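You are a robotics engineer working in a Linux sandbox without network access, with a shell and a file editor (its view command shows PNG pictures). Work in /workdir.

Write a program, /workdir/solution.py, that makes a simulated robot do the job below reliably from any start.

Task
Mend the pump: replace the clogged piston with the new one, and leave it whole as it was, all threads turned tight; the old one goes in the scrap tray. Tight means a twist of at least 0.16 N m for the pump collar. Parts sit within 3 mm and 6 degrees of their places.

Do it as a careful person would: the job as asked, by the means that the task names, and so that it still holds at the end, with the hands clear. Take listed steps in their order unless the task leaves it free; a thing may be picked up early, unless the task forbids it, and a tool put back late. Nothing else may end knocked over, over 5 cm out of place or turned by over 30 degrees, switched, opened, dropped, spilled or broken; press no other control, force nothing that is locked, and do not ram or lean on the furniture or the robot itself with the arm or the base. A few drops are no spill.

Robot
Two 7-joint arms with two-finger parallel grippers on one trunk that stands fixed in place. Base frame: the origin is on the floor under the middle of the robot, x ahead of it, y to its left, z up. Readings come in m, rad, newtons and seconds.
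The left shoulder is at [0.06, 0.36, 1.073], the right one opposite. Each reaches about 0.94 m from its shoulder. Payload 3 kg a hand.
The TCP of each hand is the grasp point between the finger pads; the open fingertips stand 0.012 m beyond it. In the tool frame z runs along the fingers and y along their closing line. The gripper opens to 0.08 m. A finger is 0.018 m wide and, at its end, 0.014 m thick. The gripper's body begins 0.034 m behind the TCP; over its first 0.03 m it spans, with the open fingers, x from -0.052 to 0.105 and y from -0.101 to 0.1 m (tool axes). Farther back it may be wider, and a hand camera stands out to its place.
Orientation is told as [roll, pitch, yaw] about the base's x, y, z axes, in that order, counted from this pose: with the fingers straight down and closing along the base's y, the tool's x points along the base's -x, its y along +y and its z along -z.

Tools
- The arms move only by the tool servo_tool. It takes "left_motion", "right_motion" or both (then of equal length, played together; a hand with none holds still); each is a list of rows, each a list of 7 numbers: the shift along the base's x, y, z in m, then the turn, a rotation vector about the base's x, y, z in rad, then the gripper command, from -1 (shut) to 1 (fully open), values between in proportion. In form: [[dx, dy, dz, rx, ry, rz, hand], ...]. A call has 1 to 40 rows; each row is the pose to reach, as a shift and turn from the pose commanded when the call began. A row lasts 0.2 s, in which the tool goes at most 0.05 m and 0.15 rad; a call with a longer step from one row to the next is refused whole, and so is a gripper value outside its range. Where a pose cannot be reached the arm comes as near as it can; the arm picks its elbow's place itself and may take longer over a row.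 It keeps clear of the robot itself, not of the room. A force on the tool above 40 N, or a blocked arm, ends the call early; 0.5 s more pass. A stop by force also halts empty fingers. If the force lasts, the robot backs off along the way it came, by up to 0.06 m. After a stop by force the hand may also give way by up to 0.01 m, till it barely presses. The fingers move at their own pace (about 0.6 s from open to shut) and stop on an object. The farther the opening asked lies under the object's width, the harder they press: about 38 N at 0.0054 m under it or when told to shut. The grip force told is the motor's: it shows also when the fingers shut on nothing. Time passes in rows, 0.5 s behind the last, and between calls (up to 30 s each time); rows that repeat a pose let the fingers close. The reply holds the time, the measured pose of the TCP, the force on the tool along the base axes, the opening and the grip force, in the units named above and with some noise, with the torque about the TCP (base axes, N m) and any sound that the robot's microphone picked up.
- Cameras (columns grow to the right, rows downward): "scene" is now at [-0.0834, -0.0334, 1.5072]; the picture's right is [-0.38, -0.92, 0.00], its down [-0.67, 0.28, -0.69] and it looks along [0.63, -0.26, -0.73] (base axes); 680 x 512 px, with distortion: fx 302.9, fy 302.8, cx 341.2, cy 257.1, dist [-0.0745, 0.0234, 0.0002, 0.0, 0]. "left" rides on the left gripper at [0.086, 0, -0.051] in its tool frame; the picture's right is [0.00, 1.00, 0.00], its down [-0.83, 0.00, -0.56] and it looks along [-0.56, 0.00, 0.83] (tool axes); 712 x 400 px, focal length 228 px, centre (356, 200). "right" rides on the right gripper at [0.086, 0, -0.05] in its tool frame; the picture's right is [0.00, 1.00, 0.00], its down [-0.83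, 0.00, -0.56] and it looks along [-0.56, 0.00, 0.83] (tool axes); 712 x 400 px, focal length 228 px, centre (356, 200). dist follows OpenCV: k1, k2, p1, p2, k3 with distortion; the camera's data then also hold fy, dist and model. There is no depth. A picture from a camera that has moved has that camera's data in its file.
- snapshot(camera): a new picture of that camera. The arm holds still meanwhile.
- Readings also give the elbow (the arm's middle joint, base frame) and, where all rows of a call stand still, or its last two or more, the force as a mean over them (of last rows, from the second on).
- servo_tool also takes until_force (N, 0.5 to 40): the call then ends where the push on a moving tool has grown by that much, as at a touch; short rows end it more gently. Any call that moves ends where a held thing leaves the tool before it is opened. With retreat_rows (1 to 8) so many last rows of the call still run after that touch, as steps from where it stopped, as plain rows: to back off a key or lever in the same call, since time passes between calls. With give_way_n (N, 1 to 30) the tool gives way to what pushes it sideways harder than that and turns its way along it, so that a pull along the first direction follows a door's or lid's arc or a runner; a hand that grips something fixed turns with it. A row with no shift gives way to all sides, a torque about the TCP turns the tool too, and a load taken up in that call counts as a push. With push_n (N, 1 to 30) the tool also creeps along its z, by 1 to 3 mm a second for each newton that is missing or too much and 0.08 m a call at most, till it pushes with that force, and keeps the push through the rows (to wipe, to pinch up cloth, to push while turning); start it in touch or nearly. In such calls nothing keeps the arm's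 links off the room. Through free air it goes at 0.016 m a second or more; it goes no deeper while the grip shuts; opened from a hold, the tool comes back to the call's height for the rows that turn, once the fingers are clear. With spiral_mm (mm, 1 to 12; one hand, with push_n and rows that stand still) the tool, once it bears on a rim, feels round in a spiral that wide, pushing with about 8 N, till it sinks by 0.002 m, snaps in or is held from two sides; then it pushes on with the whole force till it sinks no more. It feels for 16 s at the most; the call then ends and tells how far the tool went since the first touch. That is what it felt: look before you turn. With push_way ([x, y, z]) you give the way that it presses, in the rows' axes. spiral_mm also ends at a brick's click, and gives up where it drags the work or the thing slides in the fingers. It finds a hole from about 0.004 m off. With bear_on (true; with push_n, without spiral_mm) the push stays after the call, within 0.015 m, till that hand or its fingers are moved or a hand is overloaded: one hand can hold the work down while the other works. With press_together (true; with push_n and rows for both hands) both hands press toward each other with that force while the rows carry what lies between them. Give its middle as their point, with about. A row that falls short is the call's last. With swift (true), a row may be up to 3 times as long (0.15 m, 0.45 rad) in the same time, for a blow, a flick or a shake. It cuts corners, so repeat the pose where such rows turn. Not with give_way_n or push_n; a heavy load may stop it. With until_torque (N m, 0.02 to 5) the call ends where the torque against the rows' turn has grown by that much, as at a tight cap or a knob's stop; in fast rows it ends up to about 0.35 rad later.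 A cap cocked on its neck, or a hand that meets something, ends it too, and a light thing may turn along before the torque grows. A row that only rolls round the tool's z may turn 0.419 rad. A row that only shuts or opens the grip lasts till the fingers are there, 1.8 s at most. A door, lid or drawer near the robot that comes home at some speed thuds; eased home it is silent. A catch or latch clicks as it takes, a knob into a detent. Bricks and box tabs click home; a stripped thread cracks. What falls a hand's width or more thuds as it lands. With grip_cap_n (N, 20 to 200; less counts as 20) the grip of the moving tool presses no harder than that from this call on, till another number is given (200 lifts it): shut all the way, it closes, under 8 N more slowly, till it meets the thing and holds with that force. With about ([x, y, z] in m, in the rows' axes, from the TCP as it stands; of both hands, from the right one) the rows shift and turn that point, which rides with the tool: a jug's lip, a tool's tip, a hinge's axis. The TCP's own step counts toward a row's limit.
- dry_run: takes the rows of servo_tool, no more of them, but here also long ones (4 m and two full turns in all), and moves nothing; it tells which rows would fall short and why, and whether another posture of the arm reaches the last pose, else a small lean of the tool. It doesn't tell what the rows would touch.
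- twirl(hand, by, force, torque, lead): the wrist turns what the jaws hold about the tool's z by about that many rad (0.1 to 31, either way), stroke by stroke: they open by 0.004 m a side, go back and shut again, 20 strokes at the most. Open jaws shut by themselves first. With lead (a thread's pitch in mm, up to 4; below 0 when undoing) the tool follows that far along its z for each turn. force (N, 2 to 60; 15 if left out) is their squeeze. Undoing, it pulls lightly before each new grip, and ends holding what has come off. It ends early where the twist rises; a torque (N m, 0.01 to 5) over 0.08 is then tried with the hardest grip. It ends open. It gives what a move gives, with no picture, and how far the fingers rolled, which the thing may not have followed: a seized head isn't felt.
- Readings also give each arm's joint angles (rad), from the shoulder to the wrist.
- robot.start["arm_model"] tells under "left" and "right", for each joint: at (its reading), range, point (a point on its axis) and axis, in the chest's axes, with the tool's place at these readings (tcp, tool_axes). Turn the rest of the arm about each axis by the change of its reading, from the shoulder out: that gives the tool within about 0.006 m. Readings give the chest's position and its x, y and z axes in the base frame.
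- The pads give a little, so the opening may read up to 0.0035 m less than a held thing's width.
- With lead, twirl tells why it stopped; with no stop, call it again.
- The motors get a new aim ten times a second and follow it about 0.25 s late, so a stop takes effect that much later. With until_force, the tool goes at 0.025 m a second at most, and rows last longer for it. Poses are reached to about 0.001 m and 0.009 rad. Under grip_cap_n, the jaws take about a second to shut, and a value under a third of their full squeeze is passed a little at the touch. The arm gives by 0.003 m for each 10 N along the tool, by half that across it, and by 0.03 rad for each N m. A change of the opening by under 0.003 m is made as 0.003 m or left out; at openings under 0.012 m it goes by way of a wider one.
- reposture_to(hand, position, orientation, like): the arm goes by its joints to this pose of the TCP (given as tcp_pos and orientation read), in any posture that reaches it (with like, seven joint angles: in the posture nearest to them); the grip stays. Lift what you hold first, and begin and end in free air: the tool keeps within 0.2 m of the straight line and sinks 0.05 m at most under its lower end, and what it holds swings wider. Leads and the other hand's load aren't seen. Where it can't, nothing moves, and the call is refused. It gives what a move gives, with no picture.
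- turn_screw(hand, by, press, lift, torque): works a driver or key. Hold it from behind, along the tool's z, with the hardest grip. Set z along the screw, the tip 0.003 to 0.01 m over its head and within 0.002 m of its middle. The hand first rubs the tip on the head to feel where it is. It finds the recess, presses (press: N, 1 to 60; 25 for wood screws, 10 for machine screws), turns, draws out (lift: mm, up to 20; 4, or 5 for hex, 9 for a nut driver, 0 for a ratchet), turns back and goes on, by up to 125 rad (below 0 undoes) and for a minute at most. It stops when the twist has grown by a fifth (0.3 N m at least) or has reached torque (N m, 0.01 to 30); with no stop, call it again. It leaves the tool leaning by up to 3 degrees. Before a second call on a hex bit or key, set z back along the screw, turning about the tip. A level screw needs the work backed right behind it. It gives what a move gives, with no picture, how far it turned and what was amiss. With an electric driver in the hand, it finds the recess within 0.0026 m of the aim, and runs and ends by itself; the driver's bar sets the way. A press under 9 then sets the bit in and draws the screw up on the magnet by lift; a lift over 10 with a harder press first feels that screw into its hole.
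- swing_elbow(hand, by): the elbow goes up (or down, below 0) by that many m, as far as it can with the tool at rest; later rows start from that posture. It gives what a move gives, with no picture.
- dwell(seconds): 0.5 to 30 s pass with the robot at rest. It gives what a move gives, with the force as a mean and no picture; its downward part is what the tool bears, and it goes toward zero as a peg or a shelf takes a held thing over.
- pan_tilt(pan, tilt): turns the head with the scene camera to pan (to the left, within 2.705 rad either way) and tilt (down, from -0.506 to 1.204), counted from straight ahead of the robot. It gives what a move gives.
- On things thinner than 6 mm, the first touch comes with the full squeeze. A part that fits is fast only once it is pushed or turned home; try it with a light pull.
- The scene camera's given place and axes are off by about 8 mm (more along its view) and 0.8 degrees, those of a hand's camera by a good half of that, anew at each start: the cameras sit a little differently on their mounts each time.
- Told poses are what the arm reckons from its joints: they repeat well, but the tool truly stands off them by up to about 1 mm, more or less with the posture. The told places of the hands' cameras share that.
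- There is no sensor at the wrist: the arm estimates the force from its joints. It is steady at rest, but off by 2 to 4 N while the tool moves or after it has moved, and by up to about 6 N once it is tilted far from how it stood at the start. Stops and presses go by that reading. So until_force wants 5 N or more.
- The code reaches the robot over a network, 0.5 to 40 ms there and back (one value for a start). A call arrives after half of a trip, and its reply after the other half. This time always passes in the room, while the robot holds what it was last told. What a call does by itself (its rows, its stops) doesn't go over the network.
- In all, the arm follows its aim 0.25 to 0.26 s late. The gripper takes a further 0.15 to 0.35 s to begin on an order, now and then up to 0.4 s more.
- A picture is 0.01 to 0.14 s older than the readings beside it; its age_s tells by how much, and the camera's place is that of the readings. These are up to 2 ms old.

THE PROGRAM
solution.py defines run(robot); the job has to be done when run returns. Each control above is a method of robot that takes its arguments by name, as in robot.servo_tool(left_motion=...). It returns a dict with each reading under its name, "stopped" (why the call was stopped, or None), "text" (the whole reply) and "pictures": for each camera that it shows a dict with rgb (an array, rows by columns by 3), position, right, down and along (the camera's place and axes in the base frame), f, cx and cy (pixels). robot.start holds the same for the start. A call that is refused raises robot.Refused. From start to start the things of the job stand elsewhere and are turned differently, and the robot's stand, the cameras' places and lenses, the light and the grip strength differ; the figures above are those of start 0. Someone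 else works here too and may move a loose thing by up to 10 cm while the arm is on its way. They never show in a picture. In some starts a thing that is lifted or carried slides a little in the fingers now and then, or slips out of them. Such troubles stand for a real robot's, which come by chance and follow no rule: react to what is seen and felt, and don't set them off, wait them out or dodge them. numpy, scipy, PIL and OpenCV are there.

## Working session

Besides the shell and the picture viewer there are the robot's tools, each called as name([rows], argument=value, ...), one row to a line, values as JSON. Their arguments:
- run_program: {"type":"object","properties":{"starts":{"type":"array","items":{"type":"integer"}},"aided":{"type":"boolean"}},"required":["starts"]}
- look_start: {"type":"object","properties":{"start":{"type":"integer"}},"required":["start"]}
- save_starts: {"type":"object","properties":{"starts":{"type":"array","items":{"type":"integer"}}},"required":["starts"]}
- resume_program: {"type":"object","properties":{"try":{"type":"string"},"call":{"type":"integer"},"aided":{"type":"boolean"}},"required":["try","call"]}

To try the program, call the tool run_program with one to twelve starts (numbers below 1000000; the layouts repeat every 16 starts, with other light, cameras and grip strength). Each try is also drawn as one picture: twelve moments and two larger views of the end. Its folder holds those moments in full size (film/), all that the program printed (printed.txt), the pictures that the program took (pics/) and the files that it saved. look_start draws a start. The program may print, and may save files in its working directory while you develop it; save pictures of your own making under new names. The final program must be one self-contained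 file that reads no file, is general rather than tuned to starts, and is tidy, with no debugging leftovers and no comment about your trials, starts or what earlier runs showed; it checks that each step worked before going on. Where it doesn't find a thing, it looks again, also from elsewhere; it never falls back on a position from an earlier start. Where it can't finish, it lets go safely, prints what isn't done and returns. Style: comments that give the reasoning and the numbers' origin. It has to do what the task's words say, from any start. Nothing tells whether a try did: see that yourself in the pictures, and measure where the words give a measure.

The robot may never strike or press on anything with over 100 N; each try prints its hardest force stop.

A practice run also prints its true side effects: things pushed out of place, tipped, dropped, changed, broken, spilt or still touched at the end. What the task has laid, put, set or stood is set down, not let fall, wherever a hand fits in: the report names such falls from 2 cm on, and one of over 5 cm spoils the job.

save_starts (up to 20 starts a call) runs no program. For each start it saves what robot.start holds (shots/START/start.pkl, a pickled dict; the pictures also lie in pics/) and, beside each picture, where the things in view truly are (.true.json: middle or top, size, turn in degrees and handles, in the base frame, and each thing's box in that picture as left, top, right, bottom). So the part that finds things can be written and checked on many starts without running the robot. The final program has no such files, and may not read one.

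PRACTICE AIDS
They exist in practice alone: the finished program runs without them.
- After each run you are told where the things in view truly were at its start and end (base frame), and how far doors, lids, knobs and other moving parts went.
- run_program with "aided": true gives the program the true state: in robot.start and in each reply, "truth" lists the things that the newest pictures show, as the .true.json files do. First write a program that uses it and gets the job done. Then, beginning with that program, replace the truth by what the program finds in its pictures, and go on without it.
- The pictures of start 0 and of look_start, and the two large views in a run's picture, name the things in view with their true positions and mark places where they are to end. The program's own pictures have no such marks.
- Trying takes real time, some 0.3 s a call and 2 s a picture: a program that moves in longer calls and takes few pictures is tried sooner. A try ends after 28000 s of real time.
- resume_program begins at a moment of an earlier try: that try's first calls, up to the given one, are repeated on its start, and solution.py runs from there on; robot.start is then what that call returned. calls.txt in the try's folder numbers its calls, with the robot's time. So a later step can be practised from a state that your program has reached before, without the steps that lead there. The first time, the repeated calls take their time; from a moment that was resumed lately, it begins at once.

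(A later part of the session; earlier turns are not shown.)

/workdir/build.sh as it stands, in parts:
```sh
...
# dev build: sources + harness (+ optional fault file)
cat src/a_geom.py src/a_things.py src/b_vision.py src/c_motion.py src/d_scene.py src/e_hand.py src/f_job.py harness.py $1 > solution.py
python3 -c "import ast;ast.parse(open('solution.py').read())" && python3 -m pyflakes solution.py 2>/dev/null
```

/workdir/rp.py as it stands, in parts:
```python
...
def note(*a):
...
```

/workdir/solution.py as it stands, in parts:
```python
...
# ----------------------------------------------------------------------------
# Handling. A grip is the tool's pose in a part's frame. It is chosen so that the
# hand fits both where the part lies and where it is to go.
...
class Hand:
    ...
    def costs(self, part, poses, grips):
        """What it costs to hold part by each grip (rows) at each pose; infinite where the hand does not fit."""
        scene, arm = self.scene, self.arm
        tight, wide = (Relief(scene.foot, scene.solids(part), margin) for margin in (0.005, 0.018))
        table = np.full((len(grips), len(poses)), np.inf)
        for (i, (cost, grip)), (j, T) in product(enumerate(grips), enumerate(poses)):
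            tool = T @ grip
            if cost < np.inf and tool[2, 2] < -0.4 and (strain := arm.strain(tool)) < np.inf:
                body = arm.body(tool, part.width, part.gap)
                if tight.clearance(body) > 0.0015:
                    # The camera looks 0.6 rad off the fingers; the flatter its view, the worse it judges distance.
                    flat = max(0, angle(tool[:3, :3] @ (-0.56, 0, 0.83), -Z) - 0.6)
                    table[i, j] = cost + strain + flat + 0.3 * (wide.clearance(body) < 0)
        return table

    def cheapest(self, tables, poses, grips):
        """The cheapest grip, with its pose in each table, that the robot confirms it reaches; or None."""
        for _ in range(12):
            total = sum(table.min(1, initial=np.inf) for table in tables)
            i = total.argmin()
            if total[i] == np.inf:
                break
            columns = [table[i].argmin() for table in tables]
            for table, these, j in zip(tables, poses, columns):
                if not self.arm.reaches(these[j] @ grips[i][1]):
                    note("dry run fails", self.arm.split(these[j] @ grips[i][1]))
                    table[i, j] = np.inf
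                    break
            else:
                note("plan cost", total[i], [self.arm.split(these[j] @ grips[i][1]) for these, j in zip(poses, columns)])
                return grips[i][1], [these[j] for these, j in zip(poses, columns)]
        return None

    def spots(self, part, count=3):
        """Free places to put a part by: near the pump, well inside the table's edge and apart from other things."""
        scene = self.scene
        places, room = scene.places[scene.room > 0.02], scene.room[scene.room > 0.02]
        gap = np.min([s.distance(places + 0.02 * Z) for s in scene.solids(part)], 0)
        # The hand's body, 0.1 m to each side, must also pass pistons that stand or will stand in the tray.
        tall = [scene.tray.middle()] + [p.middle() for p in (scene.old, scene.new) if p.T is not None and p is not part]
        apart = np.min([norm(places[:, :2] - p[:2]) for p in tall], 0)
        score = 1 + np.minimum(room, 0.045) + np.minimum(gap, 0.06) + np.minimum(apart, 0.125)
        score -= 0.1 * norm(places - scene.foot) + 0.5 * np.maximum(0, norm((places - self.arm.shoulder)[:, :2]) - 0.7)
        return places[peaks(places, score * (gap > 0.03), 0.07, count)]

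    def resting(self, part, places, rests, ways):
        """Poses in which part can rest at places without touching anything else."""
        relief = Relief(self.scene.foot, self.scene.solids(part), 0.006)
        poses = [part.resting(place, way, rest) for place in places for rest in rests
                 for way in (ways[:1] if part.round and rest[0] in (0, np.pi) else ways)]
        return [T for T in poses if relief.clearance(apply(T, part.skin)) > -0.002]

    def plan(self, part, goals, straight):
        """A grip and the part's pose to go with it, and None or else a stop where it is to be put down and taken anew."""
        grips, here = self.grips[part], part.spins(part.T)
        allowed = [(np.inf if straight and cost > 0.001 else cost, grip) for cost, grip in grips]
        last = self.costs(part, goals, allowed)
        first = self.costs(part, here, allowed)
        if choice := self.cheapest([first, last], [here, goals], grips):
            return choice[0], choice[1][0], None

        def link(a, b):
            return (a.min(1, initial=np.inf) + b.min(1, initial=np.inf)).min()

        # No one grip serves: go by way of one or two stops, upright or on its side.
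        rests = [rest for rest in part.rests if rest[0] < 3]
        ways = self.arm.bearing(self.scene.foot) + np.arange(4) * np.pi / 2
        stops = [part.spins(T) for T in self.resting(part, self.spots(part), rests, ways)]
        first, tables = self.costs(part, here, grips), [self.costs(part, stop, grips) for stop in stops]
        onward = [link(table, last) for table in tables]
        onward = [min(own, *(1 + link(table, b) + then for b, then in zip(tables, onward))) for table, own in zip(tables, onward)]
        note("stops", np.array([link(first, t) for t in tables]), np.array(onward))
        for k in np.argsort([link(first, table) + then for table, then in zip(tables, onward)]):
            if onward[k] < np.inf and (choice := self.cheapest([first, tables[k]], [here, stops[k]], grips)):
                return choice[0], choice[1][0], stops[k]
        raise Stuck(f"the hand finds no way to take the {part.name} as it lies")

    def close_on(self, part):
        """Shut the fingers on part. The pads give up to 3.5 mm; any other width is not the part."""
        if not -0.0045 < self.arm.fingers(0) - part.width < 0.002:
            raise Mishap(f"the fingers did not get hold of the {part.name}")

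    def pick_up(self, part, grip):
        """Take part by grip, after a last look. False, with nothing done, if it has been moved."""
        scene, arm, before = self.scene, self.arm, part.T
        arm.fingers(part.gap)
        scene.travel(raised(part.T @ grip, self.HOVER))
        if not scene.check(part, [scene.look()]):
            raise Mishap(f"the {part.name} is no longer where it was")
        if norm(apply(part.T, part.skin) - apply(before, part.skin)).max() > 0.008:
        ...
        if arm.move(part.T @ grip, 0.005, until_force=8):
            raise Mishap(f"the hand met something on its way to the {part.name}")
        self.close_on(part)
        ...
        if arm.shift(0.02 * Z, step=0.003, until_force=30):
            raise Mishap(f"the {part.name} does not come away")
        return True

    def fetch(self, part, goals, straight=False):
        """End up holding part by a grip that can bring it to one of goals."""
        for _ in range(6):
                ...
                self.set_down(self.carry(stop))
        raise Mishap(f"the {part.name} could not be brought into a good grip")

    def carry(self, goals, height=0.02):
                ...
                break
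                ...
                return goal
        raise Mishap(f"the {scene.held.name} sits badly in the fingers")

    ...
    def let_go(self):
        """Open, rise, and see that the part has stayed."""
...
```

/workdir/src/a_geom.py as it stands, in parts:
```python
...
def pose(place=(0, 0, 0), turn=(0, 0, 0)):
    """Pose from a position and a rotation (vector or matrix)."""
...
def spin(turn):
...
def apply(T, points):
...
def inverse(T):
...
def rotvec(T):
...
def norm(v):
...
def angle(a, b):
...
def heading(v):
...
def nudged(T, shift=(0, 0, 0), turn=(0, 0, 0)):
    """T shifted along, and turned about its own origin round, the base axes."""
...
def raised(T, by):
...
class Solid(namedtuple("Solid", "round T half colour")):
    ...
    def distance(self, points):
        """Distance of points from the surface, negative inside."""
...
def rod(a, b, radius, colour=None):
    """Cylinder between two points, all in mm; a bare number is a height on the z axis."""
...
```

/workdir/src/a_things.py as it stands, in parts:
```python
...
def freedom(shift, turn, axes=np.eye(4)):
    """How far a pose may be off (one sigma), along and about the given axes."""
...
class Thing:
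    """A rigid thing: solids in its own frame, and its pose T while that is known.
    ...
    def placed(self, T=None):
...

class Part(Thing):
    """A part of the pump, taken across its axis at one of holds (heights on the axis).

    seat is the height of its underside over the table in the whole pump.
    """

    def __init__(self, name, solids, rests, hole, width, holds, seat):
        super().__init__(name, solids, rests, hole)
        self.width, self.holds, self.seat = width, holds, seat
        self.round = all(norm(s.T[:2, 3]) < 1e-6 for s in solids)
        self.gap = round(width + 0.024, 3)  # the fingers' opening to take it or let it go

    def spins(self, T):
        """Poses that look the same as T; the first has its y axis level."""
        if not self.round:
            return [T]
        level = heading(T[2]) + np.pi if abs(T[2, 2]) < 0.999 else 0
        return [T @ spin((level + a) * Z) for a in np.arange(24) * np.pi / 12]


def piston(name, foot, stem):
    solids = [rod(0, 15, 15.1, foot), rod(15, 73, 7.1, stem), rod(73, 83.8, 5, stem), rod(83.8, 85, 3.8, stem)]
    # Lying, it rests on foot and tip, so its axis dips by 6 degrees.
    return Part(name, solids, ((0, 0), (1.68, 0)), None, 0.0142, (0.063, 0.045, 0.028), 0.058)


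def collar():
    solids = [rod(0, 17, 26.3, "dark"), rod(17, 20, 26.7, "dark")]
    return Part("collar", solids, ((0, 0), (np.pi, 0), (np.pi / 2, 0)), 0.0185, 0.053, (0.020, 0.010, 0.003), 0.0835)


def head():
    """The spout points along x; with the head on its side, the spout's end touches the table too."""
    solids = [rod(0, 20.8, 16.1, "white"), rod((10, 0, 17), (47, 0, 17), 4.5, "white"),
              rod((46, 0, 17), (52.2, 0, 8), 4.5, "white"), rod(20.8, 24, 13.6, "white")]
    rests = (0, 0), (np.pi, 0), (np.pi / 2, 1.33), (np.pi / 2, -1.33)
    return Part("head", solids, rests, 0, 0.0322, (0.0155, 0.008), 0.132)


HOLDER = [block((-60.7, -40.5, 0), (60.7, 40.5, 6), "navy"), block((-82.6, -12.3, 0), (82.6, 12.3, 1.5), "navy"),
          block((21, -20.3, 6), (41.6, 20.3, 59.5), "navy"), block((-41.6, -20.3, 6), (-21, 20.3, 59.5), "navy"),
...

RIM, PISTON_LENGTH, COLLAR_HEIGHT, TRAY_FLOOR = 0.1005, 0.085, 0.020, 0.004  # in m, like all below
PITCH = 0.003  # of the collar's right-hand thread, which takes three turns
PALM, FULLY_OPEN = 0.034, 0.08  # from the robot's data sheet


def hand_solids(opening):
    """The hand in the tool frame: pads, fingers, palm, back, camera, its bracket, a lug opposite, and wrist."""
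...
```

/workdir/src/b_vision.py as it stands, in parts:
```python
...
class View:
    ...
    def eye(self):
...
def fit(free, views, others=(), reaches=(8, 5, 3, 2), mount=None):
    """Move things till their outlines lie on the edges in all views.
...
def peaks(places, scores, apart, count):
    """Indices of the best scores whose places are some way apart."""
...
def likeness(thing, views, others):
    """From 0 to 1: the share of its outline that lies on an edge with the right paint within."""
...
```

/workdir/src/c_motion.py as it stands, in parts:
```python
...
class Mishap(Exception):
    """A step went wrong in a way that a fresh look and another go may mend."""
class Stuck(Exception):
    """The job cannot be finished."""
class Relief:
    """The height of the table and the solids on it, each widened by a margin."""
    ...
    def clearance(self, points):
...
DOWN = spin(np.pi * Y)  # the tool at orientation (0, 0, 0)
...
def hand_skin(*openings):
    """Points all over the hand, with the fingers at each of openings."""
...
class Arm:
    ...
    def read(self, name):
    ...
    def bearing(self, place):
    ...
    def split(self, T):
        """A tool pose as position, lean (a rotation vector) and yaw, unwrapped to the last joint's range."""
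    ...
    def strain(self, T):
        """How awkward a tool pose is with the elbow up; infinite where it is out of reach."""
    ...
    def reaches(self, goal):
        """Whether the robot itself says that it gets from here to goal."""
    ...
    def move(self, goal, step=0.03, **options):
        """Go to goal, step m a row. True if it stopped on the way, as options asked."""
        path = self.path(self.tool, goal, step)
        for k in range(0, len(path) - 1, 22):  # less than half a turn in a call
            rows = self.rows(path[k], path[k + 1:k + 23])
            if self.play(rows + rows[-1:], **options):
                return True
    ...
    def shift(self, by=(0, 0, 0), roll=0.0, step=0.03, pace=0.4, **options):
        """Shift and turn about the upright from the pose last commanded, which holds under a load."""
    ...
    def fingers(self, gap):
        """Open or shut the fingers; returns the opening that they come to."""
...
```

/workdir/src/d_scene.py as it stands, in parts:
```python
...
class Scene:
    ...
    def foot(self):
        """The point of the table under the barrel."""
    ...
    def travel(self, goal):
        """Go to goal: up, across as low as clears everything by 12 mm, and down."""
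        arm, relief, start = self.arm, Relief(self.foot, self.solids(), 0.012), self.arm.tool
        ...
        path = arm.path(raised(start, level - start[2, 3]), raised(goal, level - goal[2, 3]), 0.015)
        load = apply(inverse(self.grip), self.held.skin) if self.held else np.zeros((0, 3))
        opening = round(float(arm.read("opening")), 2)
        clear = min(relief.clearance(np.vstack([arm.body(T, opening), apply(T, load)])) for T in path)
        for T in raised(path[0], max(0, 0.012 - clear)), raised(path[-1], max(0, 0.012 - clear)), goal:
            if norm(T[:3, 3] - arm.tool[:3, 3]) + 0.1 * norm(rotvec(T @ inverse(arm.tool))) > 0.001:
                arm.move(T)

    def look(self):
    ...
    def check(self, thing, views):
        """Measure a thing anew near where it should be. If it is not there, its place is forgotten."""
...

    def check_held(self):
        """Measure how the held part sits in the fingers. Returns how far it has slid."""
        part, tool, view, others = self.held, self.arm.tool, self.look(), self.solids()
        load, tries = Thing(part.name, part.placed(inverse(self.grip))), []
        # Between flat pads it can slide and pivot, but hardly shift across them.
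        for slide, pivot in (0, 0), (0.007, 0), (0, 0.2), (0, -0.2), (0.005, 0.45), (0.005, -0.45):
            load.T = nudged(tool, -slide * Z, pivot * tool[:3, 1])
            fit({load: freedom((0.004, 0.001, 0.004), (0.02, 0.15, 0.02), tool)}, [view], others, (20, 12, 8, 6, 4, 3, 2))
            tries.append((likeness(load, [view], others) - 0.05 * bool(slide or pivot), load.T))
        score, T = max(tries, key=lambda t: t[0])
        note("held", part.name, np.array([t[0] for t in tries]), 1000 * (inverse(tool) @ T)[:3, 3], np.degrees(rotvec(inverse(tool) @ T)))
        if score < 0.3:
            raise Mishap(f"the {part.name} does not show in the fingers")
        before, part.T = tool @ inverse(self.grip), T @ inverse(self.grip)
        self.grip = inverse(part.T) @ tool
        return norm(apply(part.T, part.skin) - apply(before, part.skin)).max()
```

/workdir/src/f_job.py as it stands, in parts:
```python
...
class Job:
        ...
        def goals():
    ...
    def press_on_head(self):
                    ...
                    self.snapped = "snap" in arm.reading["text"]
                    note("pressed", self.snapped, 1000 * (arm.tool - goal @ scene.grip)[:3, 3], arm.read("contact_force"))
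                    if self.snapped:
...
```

```bash
cd /workdir && cp -r src src_v2 && python3 - <<'E'
def sub(p,a,b,n=1):
    s=open(p).read(); assert s.count(a)>=1,(p,a); open(p,'w').write(s.replace(a,b) if n==0 else s.replace(a,b,n))
p='src/a_things.py'
s=open(p).read()
i,j=s.index('class Part(Thing):'),s.index('HOLDER = ')
s=s[:i]+'''class Part(Thing):
    """A part of the pump, taken across its axis at one of holds (heights on the axis, the best first).

    seat is the height of its underside over the table in the whole pump.
    """

    def __init__(self, name, solids, rests, hole, holds, seat):
        super().__init__(name, solids, rests, hole)
        self.holds, self.seat = holds, seat
        self.core = [s for s in solids if norm(s.T[:2, 3]) < 1e-6]  # the cylinders on its axis
        self.round = len(self.core) == len(solids)

    def spins(self, T):
        """Poses that look the same as T; of a lying part, only those with the y axis about level."""
        if not self.round:
            return [T]
        if abs(T[2, 2]) > 0.9:
            return [T @ spin(a * Z) for a in np.arange(24) * np.pi / 12]
        return [T @ spin((heading(T[2]) + a + b) * Z) for a in (0, np.pi) for b in (0, -0.08, 0.08, -0.16, 0.16)]


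def piston(name, foot, stem):
    solids = [rod(0, 15, 15.1, foot), rod(15, 73, 7.1, stem), rod(73, 83.8, 5, stem), rod(83.8, 85, 3.8, stem)]
    # Lying, it rests on foot and tip, so its axis dips by 6 degrees.
    return Part(name, solids, ((0, 0), (1.68, 0)), None, (0.06, 0.045, 0.03, 0.0075), 0.058)


def collar():
    solids = [rod(0, 17, 26.3, "dark"), rod(17, 20, 26.7, "dark")]
    return Part("collar", solids, ((0, 0), (np.pi, 0), (np.pi / 2, 0)), 0.0185, (0.018, 0.010, 0.003), 0.0835)


def head():
    """The spout points along x; with the head on its side, the spout's end touches the table too."""
    solids = [rod(0, 20.8, 16.1, "white"), rod((10, 0, 17), (47, 0, 17), 4.5, "white"),
              rod((46, 0, 17), (52.2, 0, 8), 4.5, "white"), rod(20.8, 24, 13.6, "white")]
    rests = (0, 0), (np.pi, 0), (np.pi / 2, 1.33), (np.pi / 2, -1.33)
    return Part("head", solids, rests, 0, (0.0155, 0.008, 0.001), 0.132)


'''+s[j:]
s=s.replace('''RIM, PISTON_LENGTH, COLLAR_HEIGHT, TRAY_FLOOR = 0.1005, 0.085, 0.020, 0.004  # in m, like all below
''','''RIM, PISTON_LENGTH, HEAD_HEIGHT, TRAY_FLOOR = 0.1005, 0.085, 0.024, 0.004  # in m, like all below
COLLAR_HEIGHT, COLLAR_WIDTH = 0.020, 0.053
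''')
s=s.replace('''PALM, FULLY_OPEN = 0.034, 0.08  # from the robot's data sheet
''','''PALM, FULLY_OPEN = 0.034, 0.08  # from the robot's data sheet
SLIDE = 0.025  # how far a part can slide down between the pads and still be held
''')
open(p,'w').write(s)
E
cat > src/e_hand.py <<'E'


# ----------------------------------------------------------------------------
# Handling. A grip is the tool's pose in a part's frame. It is chosen so that the
# hand fits both where the part lies and where it is to go.
# ----------------------------------------------------------------------------
Grip = namedtuple("Grip", "cost T width")


def grips(part):
    """All grips that fit a part, cheapest first; those of no cost come straight down its axis."""
    found, axis = [], np.outer(np.arange(0.0005, PISTON_LENGTH, 0.001), Z)
    widths = np.max([2 * s.half[0] * (s.distance(axis) < 0) for s in part.core], 0)
    # The fingers close level, so a part with a spout needs a turn for each way it can rest.
    turns = {a - roll for _, roll in part.rests for a in (0, np.pi)[:2 - part.round]}
    for hold, turn, lean, back in product(part.holds, turns, np.arange(-18, 19) * 0.15, (0, 0.004, 0.008, 0.0115)):
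        T = pose(hold * Z, turn * Z) @ spin(lean * Y) @ DOWN @ pose(-back * Z)
        # What lies between the pads, 2.5 mm or more from their edges, and for what length.
        x, _, z = apply(inverse(T), axis).T
        between = widths[(np.abs(x) < 0.0065) & (np.abs(z - 0.002) < 0.0075)]
        width = between.max(initial=0)
        if width and (between > width - 0.001).sum() > 2 and (back == 0 or abs(np.sin(lean)) > 0.5):
            if min(s.distance(apply(inverse(T), part.skin)).min() for s in hand_solids(width + 0.004)) > 0.0015:
                cost = 0.2 * abs(lean) + 0.05 * part.holds.index(hold) + 20 * back + 0.3 * (turn % np.pi > 0)
                found.append(Grip(cost, T, round(width, 3)))
    return sorted(found, key=lambda grip: grip.cost)


class Hand:
    HOVER = 0.05  # over a grip: the part is in full view, and the fingertips are above it
    GAP = 0.02  # how much wider than a part the fingers stand to take it or let it go
    # Aims to try in turn, across and along the closing line: the parts' fits leave about 1 mm.
    AIMS = 0.0013 * np.array([(0, 0), (1, 0), (-1, 0), (0, 1), (0, -1), (2, 0), (-2, 0)])

    def __init__(self, scene):
        self.scene, self.arm = scene, scene.arm
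        self.grips = {part: grips(part) for part in scene.loose[1:]}

    def costs(self, part, poses, grips):
        """What it costs to hold part by each grip (rows) at each pose; infinite where the hand does not fit."""
        scene, arm = self.scene, self.arm
        tight, wide = (Relief(scene.foot, scene.solids(part), margin) for margin in (0.004, 0.018))
        table = np.full((len(grips), len(poses)), np.inf)
        for (i, grip), (j, T) in product(enumerate(grips), enumerate(poses)):
            tool = T @ grip.T
            if grip.cost == np.inf or tool[2, 2] > -0.1 or tight.clearance(apply(tool, hand_skin(grip.width))) < 0.001:
                continue
            if (strain := arm.strain(tool)) < np.inf:
                body = arm.body(tool, grip.width, round(grip.width + self.GAP, 3))
                if tight.clearance(body) > 0.001:
                    # The camera looks 0.6 rad off the fingers; the flatter its view, the worse it judges distance.
                    flat = max(0, angle(tool[:3, :3] @ (-0.56, 0, 0.83), -Z) - 0.6)
                    table[i, j] = grip.cost + strain + flat + 0.3 * (wide.clearance(body) < 0)
        return table

    def cheapest(self, tables, poses, grips):
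        """The cheapest grip, with its pose in each table, that the robot confirms it reaches; or None."""
        for _ in range(20):
            total = sum(table.min(1, initial=np.inf) for table in tables)
            i = total.argmin()
            if total[i] == np.inf:
                break
            columns = [table[i].argmin() for table in tables]
            for table, these, j in zip(tables, poses, columns):
                if not self.arm.reaches(these[j] @ grips[i].T):
                    note("dry run fails", self.arm.split(these[j] @ grips[i].T))
                    table[i, j] = np.inf
                    break
            else:
                note("plan cost", total[i], grips[i].width, [self.arm.split(these[j] @ grips[i].T) for these, j in zip(poses, columns)])
                return grips[i], [these[j] for these, j in zip(poses, columns)]
        return None

    def spots(self, part, count):
        """Free places to put a part by: near the pump, well inside the table's edge and apart from other things."""
        scene = self.scene
        places, room = scene.places[scene.room > 0.02], scene.room[scene.room > 0.02]
        # Down at the table the fingers need 0.07 m. Higher up the hand's body needs 0.12 m
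        # from what is tall, and from the piston that stands or will stand in the tray.
        gap = np.min([s.distance(places + 0.01 * Z) for s in scene.solids(part)], 0)
        tall = [s for s in scene.solids(part) if s.T[2, 3] > scene.foot[2] + 0.025] + [rod(0, 90, 7).placed(scene.tray.T)]
        air = np.min([s.distance(places + 0.06 * Z) for s in tall], 0)
        score = 1 + 1.5 * np.minimum(room, 0.05) + np.minimum(gap, 0.07) + 0.5 * np.minimum(air, 0.12)
        score -= 0.1 * norm(places - scene.foot) + 0.5 * np.maximum(0, norm((places - self.arm.shoulder)[:, :2]) - 0.7)
        return places[peaks(places, score * (gap > 0.03), 0.05, count)]

    def resting(self, part, places, rests, ways):
        """Poses in which part can rest at places without touching anything else."""
        relief = Relief(self.scene.foot, self.scene.solids(part), 0.006)
        poses = [part.resting(place, way, rest) for place in places for rest in rests
                 for way in (ways[:1] if part.round and rest[0] in (0, np.pi) else ways)]
        return [T for T in poses if relief.clearance(apply(T, part.skin)) > -0.002]

    def plan(self, part, goals, straight):
        """A grip and the part's pose to go with it, and None or else a stop where it is to be put down and taken anew."""
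        grips, here = self.grips[part], part.spins(part.T)
        for most in (0,) if straight else (0, 0.6):
            good = [grip if grip.cost <= most else grip._replace(cost=np.inf) for grip in grips]
            last = self.costs(part, goals, good)
            if choice := self.cheapest([self.costs(part, here, good), last], [here, goals], grips):
                return choice[0], choice[1][0], None

        def link(a, b):
            return (a.min(1, initial=np.inf) + b.min(1, initial=np.inf)).min()

        # No one grip serves: go by way of one or two stops, upright or on its side.
        rests = [rest for rest in part.rests if rest[0] < 3]
        ways = self.arm.bearing(self.scene.foot) + np.arange(8) * np.pi / 4
        stops = [part.spins(T) for T in self.resting(part, self.spots(part, 3), rests, ways)]
        first, tables = self.costs(part, here, grips), [self.costs(part, stop, grips) for stop in stops]
        onward = [link(table, last) for table in tables]
        onward = [min(own, *(1 + link(table, b) + then for b, then in zip(tables, onward))) for table, own in zip(tables, onward)]
        note("stops", np.array([link(first, t) for t in tables]), np.array(onward))
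        for k in np.argsort([link(first, table) + then for table, then in zip(tables, onward)]):
            if onward[k] < np.inf and (choice := self.cheapest([first, tables[k]], [here, stops[k]], grips)):
                return choice[0], choice[1][0], stops[k]
        raise Stuck(f"the hand finds no way to take the {part.name} as it lies")

    def close_on(self, part, width):
        """Shut the fingers on part. The pads give up to 3.5 mm; any other width is not the part."""
        if not -0.0045 < self.arm.fingers(0) - width < 0.002:
            raise Mishap(f"the fingers did not get hold of the {part.name}")

    def pick_up(self, part, grip):
        """Take part by grip, after a last look. False, with nothing done, if it has been moved."""
        scene, arm, before = self.scene, self.arm, part.T
        arm.fingers(grip.width + self.GAP)
        scene.travel(raised(part.T @ grip.T, self.HOVER))
        if not scene.check(part, [scene.look()]):
            raise Mishap(f"the {part.name} is no longer where it was")
        if norm(apply(part.T, part.skin) - apply(before, part.skin)).max() > 0.008:
            return False
        arm.move(raised(part.T @ grip.T, 0.025))
        if arm.move(part.T @ grip.T, 0.005, until_force=8):
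            raise Mishap(f"the hand met something on its way to the {part.name}")
        self.close_on(part, grip.width)
        scene.held, scene.grip = part, grip.T
        # A seated head lets go at about 10 N; anything else comes freely.
        if arm.shift(0.02 * Z, step=0.003, until_force=30):
            raise Mishap(f"the {part.name} does not come away")
        return True

    def fetch(self, part, goals, straight=False):
        """End up holding part by a grip that can bring it to one of goals."""
        for _ in range(6):
            grip, part.T, stop = self.plan(part, goals, straight)
            if self.pick_up(part, grip):
                if stop is None:
                    return
                self.place(stop)
                self.let_go()
        raise Mishap(f"the {part.name} could not be brought into a good grip")

    def present_grip(self):
        return [Grip(0, self.scene.grip, round(float(self.arm.read("opening")) + 0.002, 3))]

    def carry(self, goals, over=0.0):
        """Bring the held part above the best of goals, as it really sits in the fingers. Returns that goal."""
        scene = self.scene
        for _ in range(3):
            grips = self.present_grip()
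            choice = self.cheapest([self.costs(scene.held, goals, grips)], [goals], grips)
            if choice is None:
                break
            goal = choice[1][0]
            scene.travel(raised(goal @ scene.grip, over + SLIDE))
            if scene.check_held() < 0.004:
                return goal
        raise Mishap(f"the {scene.held.name} sits badly in the fingers")

    def place(self, goals, over=0.0, short=0.004, lean=(0, 0, 0)):
        """Lower the held part by touch to within short of one of goals, and return that goal.

        It begins to go into or on to something at over above the goal, and
        there it is aimed off by lean: the piston's tip need not be upright.
        """
        scene, arm = self.scene, self.arm
        for across, along in self.AIMS:
            goal = self.carry(goals, over)
            tool = goal @ scene.grip
            tool = nudged(tool, across * np.cross(tool[:3, 1], -Z) + along * tool[:3, 1] * (1, 1, 0))
            arm.move(raised(nudged(tool, lean), over + SLIDE))
            for stage in raised(nudged(tool, lean), max(over / 2, 0.008)), raised(tool, 0.008), raised(tool, -0.008):
                if arm.move(stage, 0.003, until_force=5):
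                    break
            high = arm.tool[2, 3] - tool[2, 3]
            note("lowered", scene.held.name, 1000 * (arm.tool - tool)[:3, 3], arm.read("contact_force"))
            if high < short:
                scene.grip = raised(tool, high)
                scene.grip = inverse(goal) @ raised(goal @ inverse(inverse(goal) @ goal) @ np.eye(4) @ inverse(goal) @ scene.grip, 0)
                return goal
            arm.shift(0.008 * Z)
        raise Mishap(f"the {scene.held.name} does not go down into its place")
E
```

```text
(no output)
```

```bash
cd /workdir && python3 - <<'E'
p='src/e_hand.py';s=open(p).read()
i=s.index('    def place(self')
s=s[:i]+'''    def place(self, goals, over=0.0, lean=(0, 0, 0)):
        """Lower the held part by touch on to one of goals, and return that goal.

        At over above the goal it begins to go into or on to something. For the
        first half of that way it is aimed off by lean, as a loose piston's tip is.
        """
        scene, arm = self.scene, self.arm
        for across, along in self.AIMS:
            goal = self.carry(goals, over)
            tool = goal @ scene.grip
            tool = nudged(tool, across * np.cross(Z, tool[:3, 1]) + along * tool[:3, 1] * (1, 1, 0))
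            arm.move(raised(nudged(tool, lean), over + SLIDE))
            stages = raised(nudged(tool, lean), max(over / 2, 0.012)), raised(tool, 0.012), raised(tool, -0.015)
            if not any(arm.move(stage, 0.003, until_force=5) for stage in stages):
                raise Mishap(f"the {scene.held.name} finds nothing to rest on")
            note("lowered", scene.held.name, 1000 * (arm.tool - tool)[:3, 3], arm.read("contact_force"))
            if arm.tool[2, 3] - tool[2, 3] < 0.004:  # caught on a rim, it stops 7 mm high or more
                return goal
            arm.shift(0.008 * Z)
        raise Mishap(f"the {scene.held.name} does not go down into its place")

    def let_go(self, goal):
        """Open, rise, and see that the part has stayed at goal."""
        scene, arm, part = self.scene, self.arm, self.scene.held
        part.T, scene.held = goal, None
        arm.fingers(float(arm.read("opening")) + self.GAP)
        arm.shift(self.HOVER * Z, step=0.01)
        if not scene.check(part, [scene.look()]):
            raise Mishap(f"the {part.name} has not stayed where it was put")

    def put_by(self):
        """Set the held part down on a free spot: upright if the grip allows it, else as it can rest."""
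        part, grips = self.scene.held, self.present_grip()
        for rest, place in product(part.rests, self.spots(part, 12)):
            goals = [T for R in self.resting(part, [place], [rest], np.arange(12) * np.pi / 6) for T in part.spins(R)]
            if self.cheapest([self.costs(part, goals, grips)], [goals], grips):
                return self.let_go(self.place(goals))
        raise Stuck(f"there is no room to put the {part.name} by")
'''
s=s.replace('''                self.place(stop)
                self.let_go()
''','''                self.let_go(self.place(stop))
''')
s=s.replace("for most in (0,) if straight else (0, 0.6):","for most in (0,) if straight else (0, np.inf):")
s=s.replace('''        arm = self''','''        arm = self''')
open(p,'w').write(s)

def sub(p,a,b):
    s=open(p).read(); assert s.count(a)==1,(p,a,s.count(a)); open(p,'w').write(s.replace(a,b))
p='src/c_motion.py'
sub(p,'''        """Go to goal, step m a row. True if it stopped on the way, as options asked."""
        path = self.path(self.tool, goal, step)
''','''        """Go to goal, step m a row. True if it stopped on the way, as options asked."""
        if norm(goal[:3, 3] - self.tool[:3, 3]) + 0.1 * norm(rotvec(goal @ inverse(self.tool))) < 0.0004:
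            return False
        path = self.path(self.tool, goal, step)
''')
p='src/d_scene.py'
sub(p,'''        load = apply(inverse(self.grip), self.held.skin) if self.held else np.zeros((0, 3))
        opening = round(float(arm.read("opening")), 2)
        clear = min(relief.clearance(np.vstack([arm.body(T, opening), apply(T, load)])) for T in path)
        for T in raised(path[0], max(0, 0.012 - clear)), raised(path[-1], max(0, 0.012 - clear)), goal:
            if norm(T[:3, 3] - arm.tool[:3, 3]) + 0.1 * norm(rotvec(T @ inverse(arm.tool))) > 0.001:
                arm.move(T)
''','''        load = apply(inverse(self.grip), self.held.skin) if self.held else np.zeros((0, 3))
        opening = round(float(arm.read("opening")), 2)
        clear = min(relief.clearance(np.vstack([arm.body(T, opening), apply(T, load) - (SLIDE - 0.012) * Z])) for T in path)
        for T in raised(path[0], max(0, 0.012 - clear)), raised(path[-1], max(0, 0.012 - clear)), goal:
            arm.move(T)
''')
sub(p,'''        """Go to goal: up, across as low as clears everything by 12 mm, and down."""''','''        """Go to goal: up, across as low as clears everything by 12 mm (a load, by SLIDE), and down."""''')
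s=open(p).read()
i=s.index('    def check_held')
s=s[:i]+'''    def check_held(self):
        """Measure how the held part sits in the fingers. Returns how far it has slid."""
        part, tool, view, others = self.held, self.arm.tool, self.look(), self.solids()
        load = Thing(part.name, part.placed(inverse(self.grip)))

        def guess(slide, pivot, leeway):
            load.T = nudged(tool, -slide * Z, pivot * tool[:3, 1])
            fit({load: leeway}, [view], others, (20, 12, 8, 6, 4, 3, 2))
            return likeness(load, [view], others), load.T

        # One picture judges distance less well than the part's place was known when it was taken. So
        # it counts as having slid straight down, unless a pivot between the pads fits clearly better.
        slides = np.linspace(0, SLIDE, 4)
        sunk = [guess(slide, 0, freedom((0.0003, 0.0003, 0.004), 0.003)) for slide in slides]
        score, T = max(sunk, key=lambda t: t[0])
        T = raised(tool, T[2, 3] - tool[2, 3])
        leeway = freedom((0.004, 0.001, 0.004), (0.02, 0.15, 0.02), tool)
        free = [guess(slide, pivot, leeway) for slide in slides[:3] for pivot in (0, -0.25, 0.25, -0.55, 0.55)]
        best, off = max(free, key=lambda t: t[0])
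        note("held", part.name, score, 1000 * (T - tool)[2, 3], "free", best, 1000 * (inverse(tool) @ off)[:3, 3], np.degrees(rotvec(inverse(tool) @ off)))
        if best > score + 0.15:
            off = inverse(tool) @ off
            score, T = best, tool @ pose(off[:3, 3] * (1, 0, 1), rotvec(off) * Y)
        if score < 0.3:
            raise Mishap(f"the {part.name} does not show in the fingers")
        before, part.T = tool @ inverse(self.grip), T @ inverse(self.grip)
        self.grip = inverse(part.T) @ tool
        return norm(apply(part.T, part.skin) - apply(before, part.skin)).max()
'''
open(p,'w').write(s)
E
python3 t16.py
```

```text
017_start3 <701.0 -109.4 742.0 lean 0.0 to 0 x 0.2> <834.1 -166.7 757.1 lean 98.3 to 81 x -99.0> <132.9 -57.8 15.1 lean 98.3 to 81 x -99.2> 329
stops [ inf 2.35 2.02 2.01 2.18  inf  inf  inf  inf  inf 2.32 2.35 2.34  inf  inf  inf 1.99 2.    inf 2.02 2.05 2.34  inf  inf  inf 1.99 2.  ] [0.01 5.3  5.19 4.5  4.54 3.59 3.32 3.33 4.41 0.   5.18 5.3  3.17 5.19 3.32 3.6  5.39 5.2  0.01 5.19 5.32 3.17 3.48 3.32 3.59 5.39 5.2 ]
plan cost 2.34 0.03 [array([ 0.83, -0.16,  0.76,  0.21, -0.19,  0.  , -1.69]), array([ 0.39, -0.02,  0.77,  0.31, -0.04,  0.  , -1.16])]Traceback (most recent call last):
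  File "/workdir/t16.py", line 7, in <module>
    r=h.plan(s.new,s.new.spins(s.seat(s.new)),False);print('ok',_fmt(r[1]@r[0]),r[2] and _fmt(r[2][0]))
                                                                     ~~~~^~~~~
ValueError: setting an array element with a sequence. The requested array has an inhomogeneous shape after 1 dimensions. The detected shape was (3,) + inhomogeneous part.
```

```bash
cd /workdir && sed -i 's/r\[1\]@r\[0\]/r[1]@r[0].T/' t16.py && python3 t16.py
```

```text
017_start3 <701.0 -109.4 742.0 lean 0.0 to 0 x 0.2> <834.1 -166.7 757.1 lean 98.3 to 81 x -99.0> <132.9 -57.8 15.1 lean 98.3 to 81 x -99.2> 329
stops [ inf 2.35 2.02 2.01 2.18  inf  inf  inf  inf  inf 2.32 2.35 2.34  inf  inf  inf 1.99 2.    inf 2.02 2.05 2.34  inf  inf  inf 1.99 2.  ] [0.01 5.3  5.19 4.5  4.54 3.59 3.32 3.33 4.41 0.   5.18 5.3  3.17 5.19 3.32 3.6  5.39 5.2  0.01 5.19 5.32 3.17 3.48 3.32 3.59 5.39 5.2 ]
plan cost 2.34 0.03 [array([ 0.83, -0.16,  0.76,  0.21, -0.19,  0.  , -1.69]), array([ 0.39, -0.02,  0.77,  0.31, -0.04,  0.  , -1.16])]
ok <833.8 -161.0 763.7 lean 164.0 to 49 x 84.5> <390.8 -19.6 758.7 lean 96.3 to 111 x 111.4>
feasible 22 8.485165119171143
017_start13 <699.1 -9.4 742.7 lean 0.0 to 0 x 0.3> <836.0 -22.4 756.7 lean 88.6 to 180 x 172.1> <136.9 -13.8 14.1 lean 88.6 to 180 x 171.8> 329
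stops [ inf 1.82 1.82 1.83 1.86 2.18 1.89 1.84 1.83  inf 1.83 1.85 1.82 1.83 1.85 1.88  inf 1.84  inf 1.83 1.85 1.82 1.83 1.86 1.88 2.18 1.84] [0.   3.47 3.62 3.71 4.72 3.29 5.06 3.45 3.64 0.   4.19 4.74 3.14 3.33 3.32 3.29 5.2  5.   0.01 4.99 4.74 3.14 3.14 4.41 3.29 5.1  5.  ]
plan cost 1.82 0.01 [array([ 0.8 , -0.02,  0.77,  0.16, -0.2 ,  0.  ,  3.12]), array([ 0.33,  0.11,  0.76, -0.29, -0.16,  0.  ,  2.07])]
ok <804.5 -23.6 765.2 lean 165.5 to 38 x -2.2> <343.6 81.8 759.3 lean 96.3 to 119 x 118.7>
feasible 10 10.229120969772339
```

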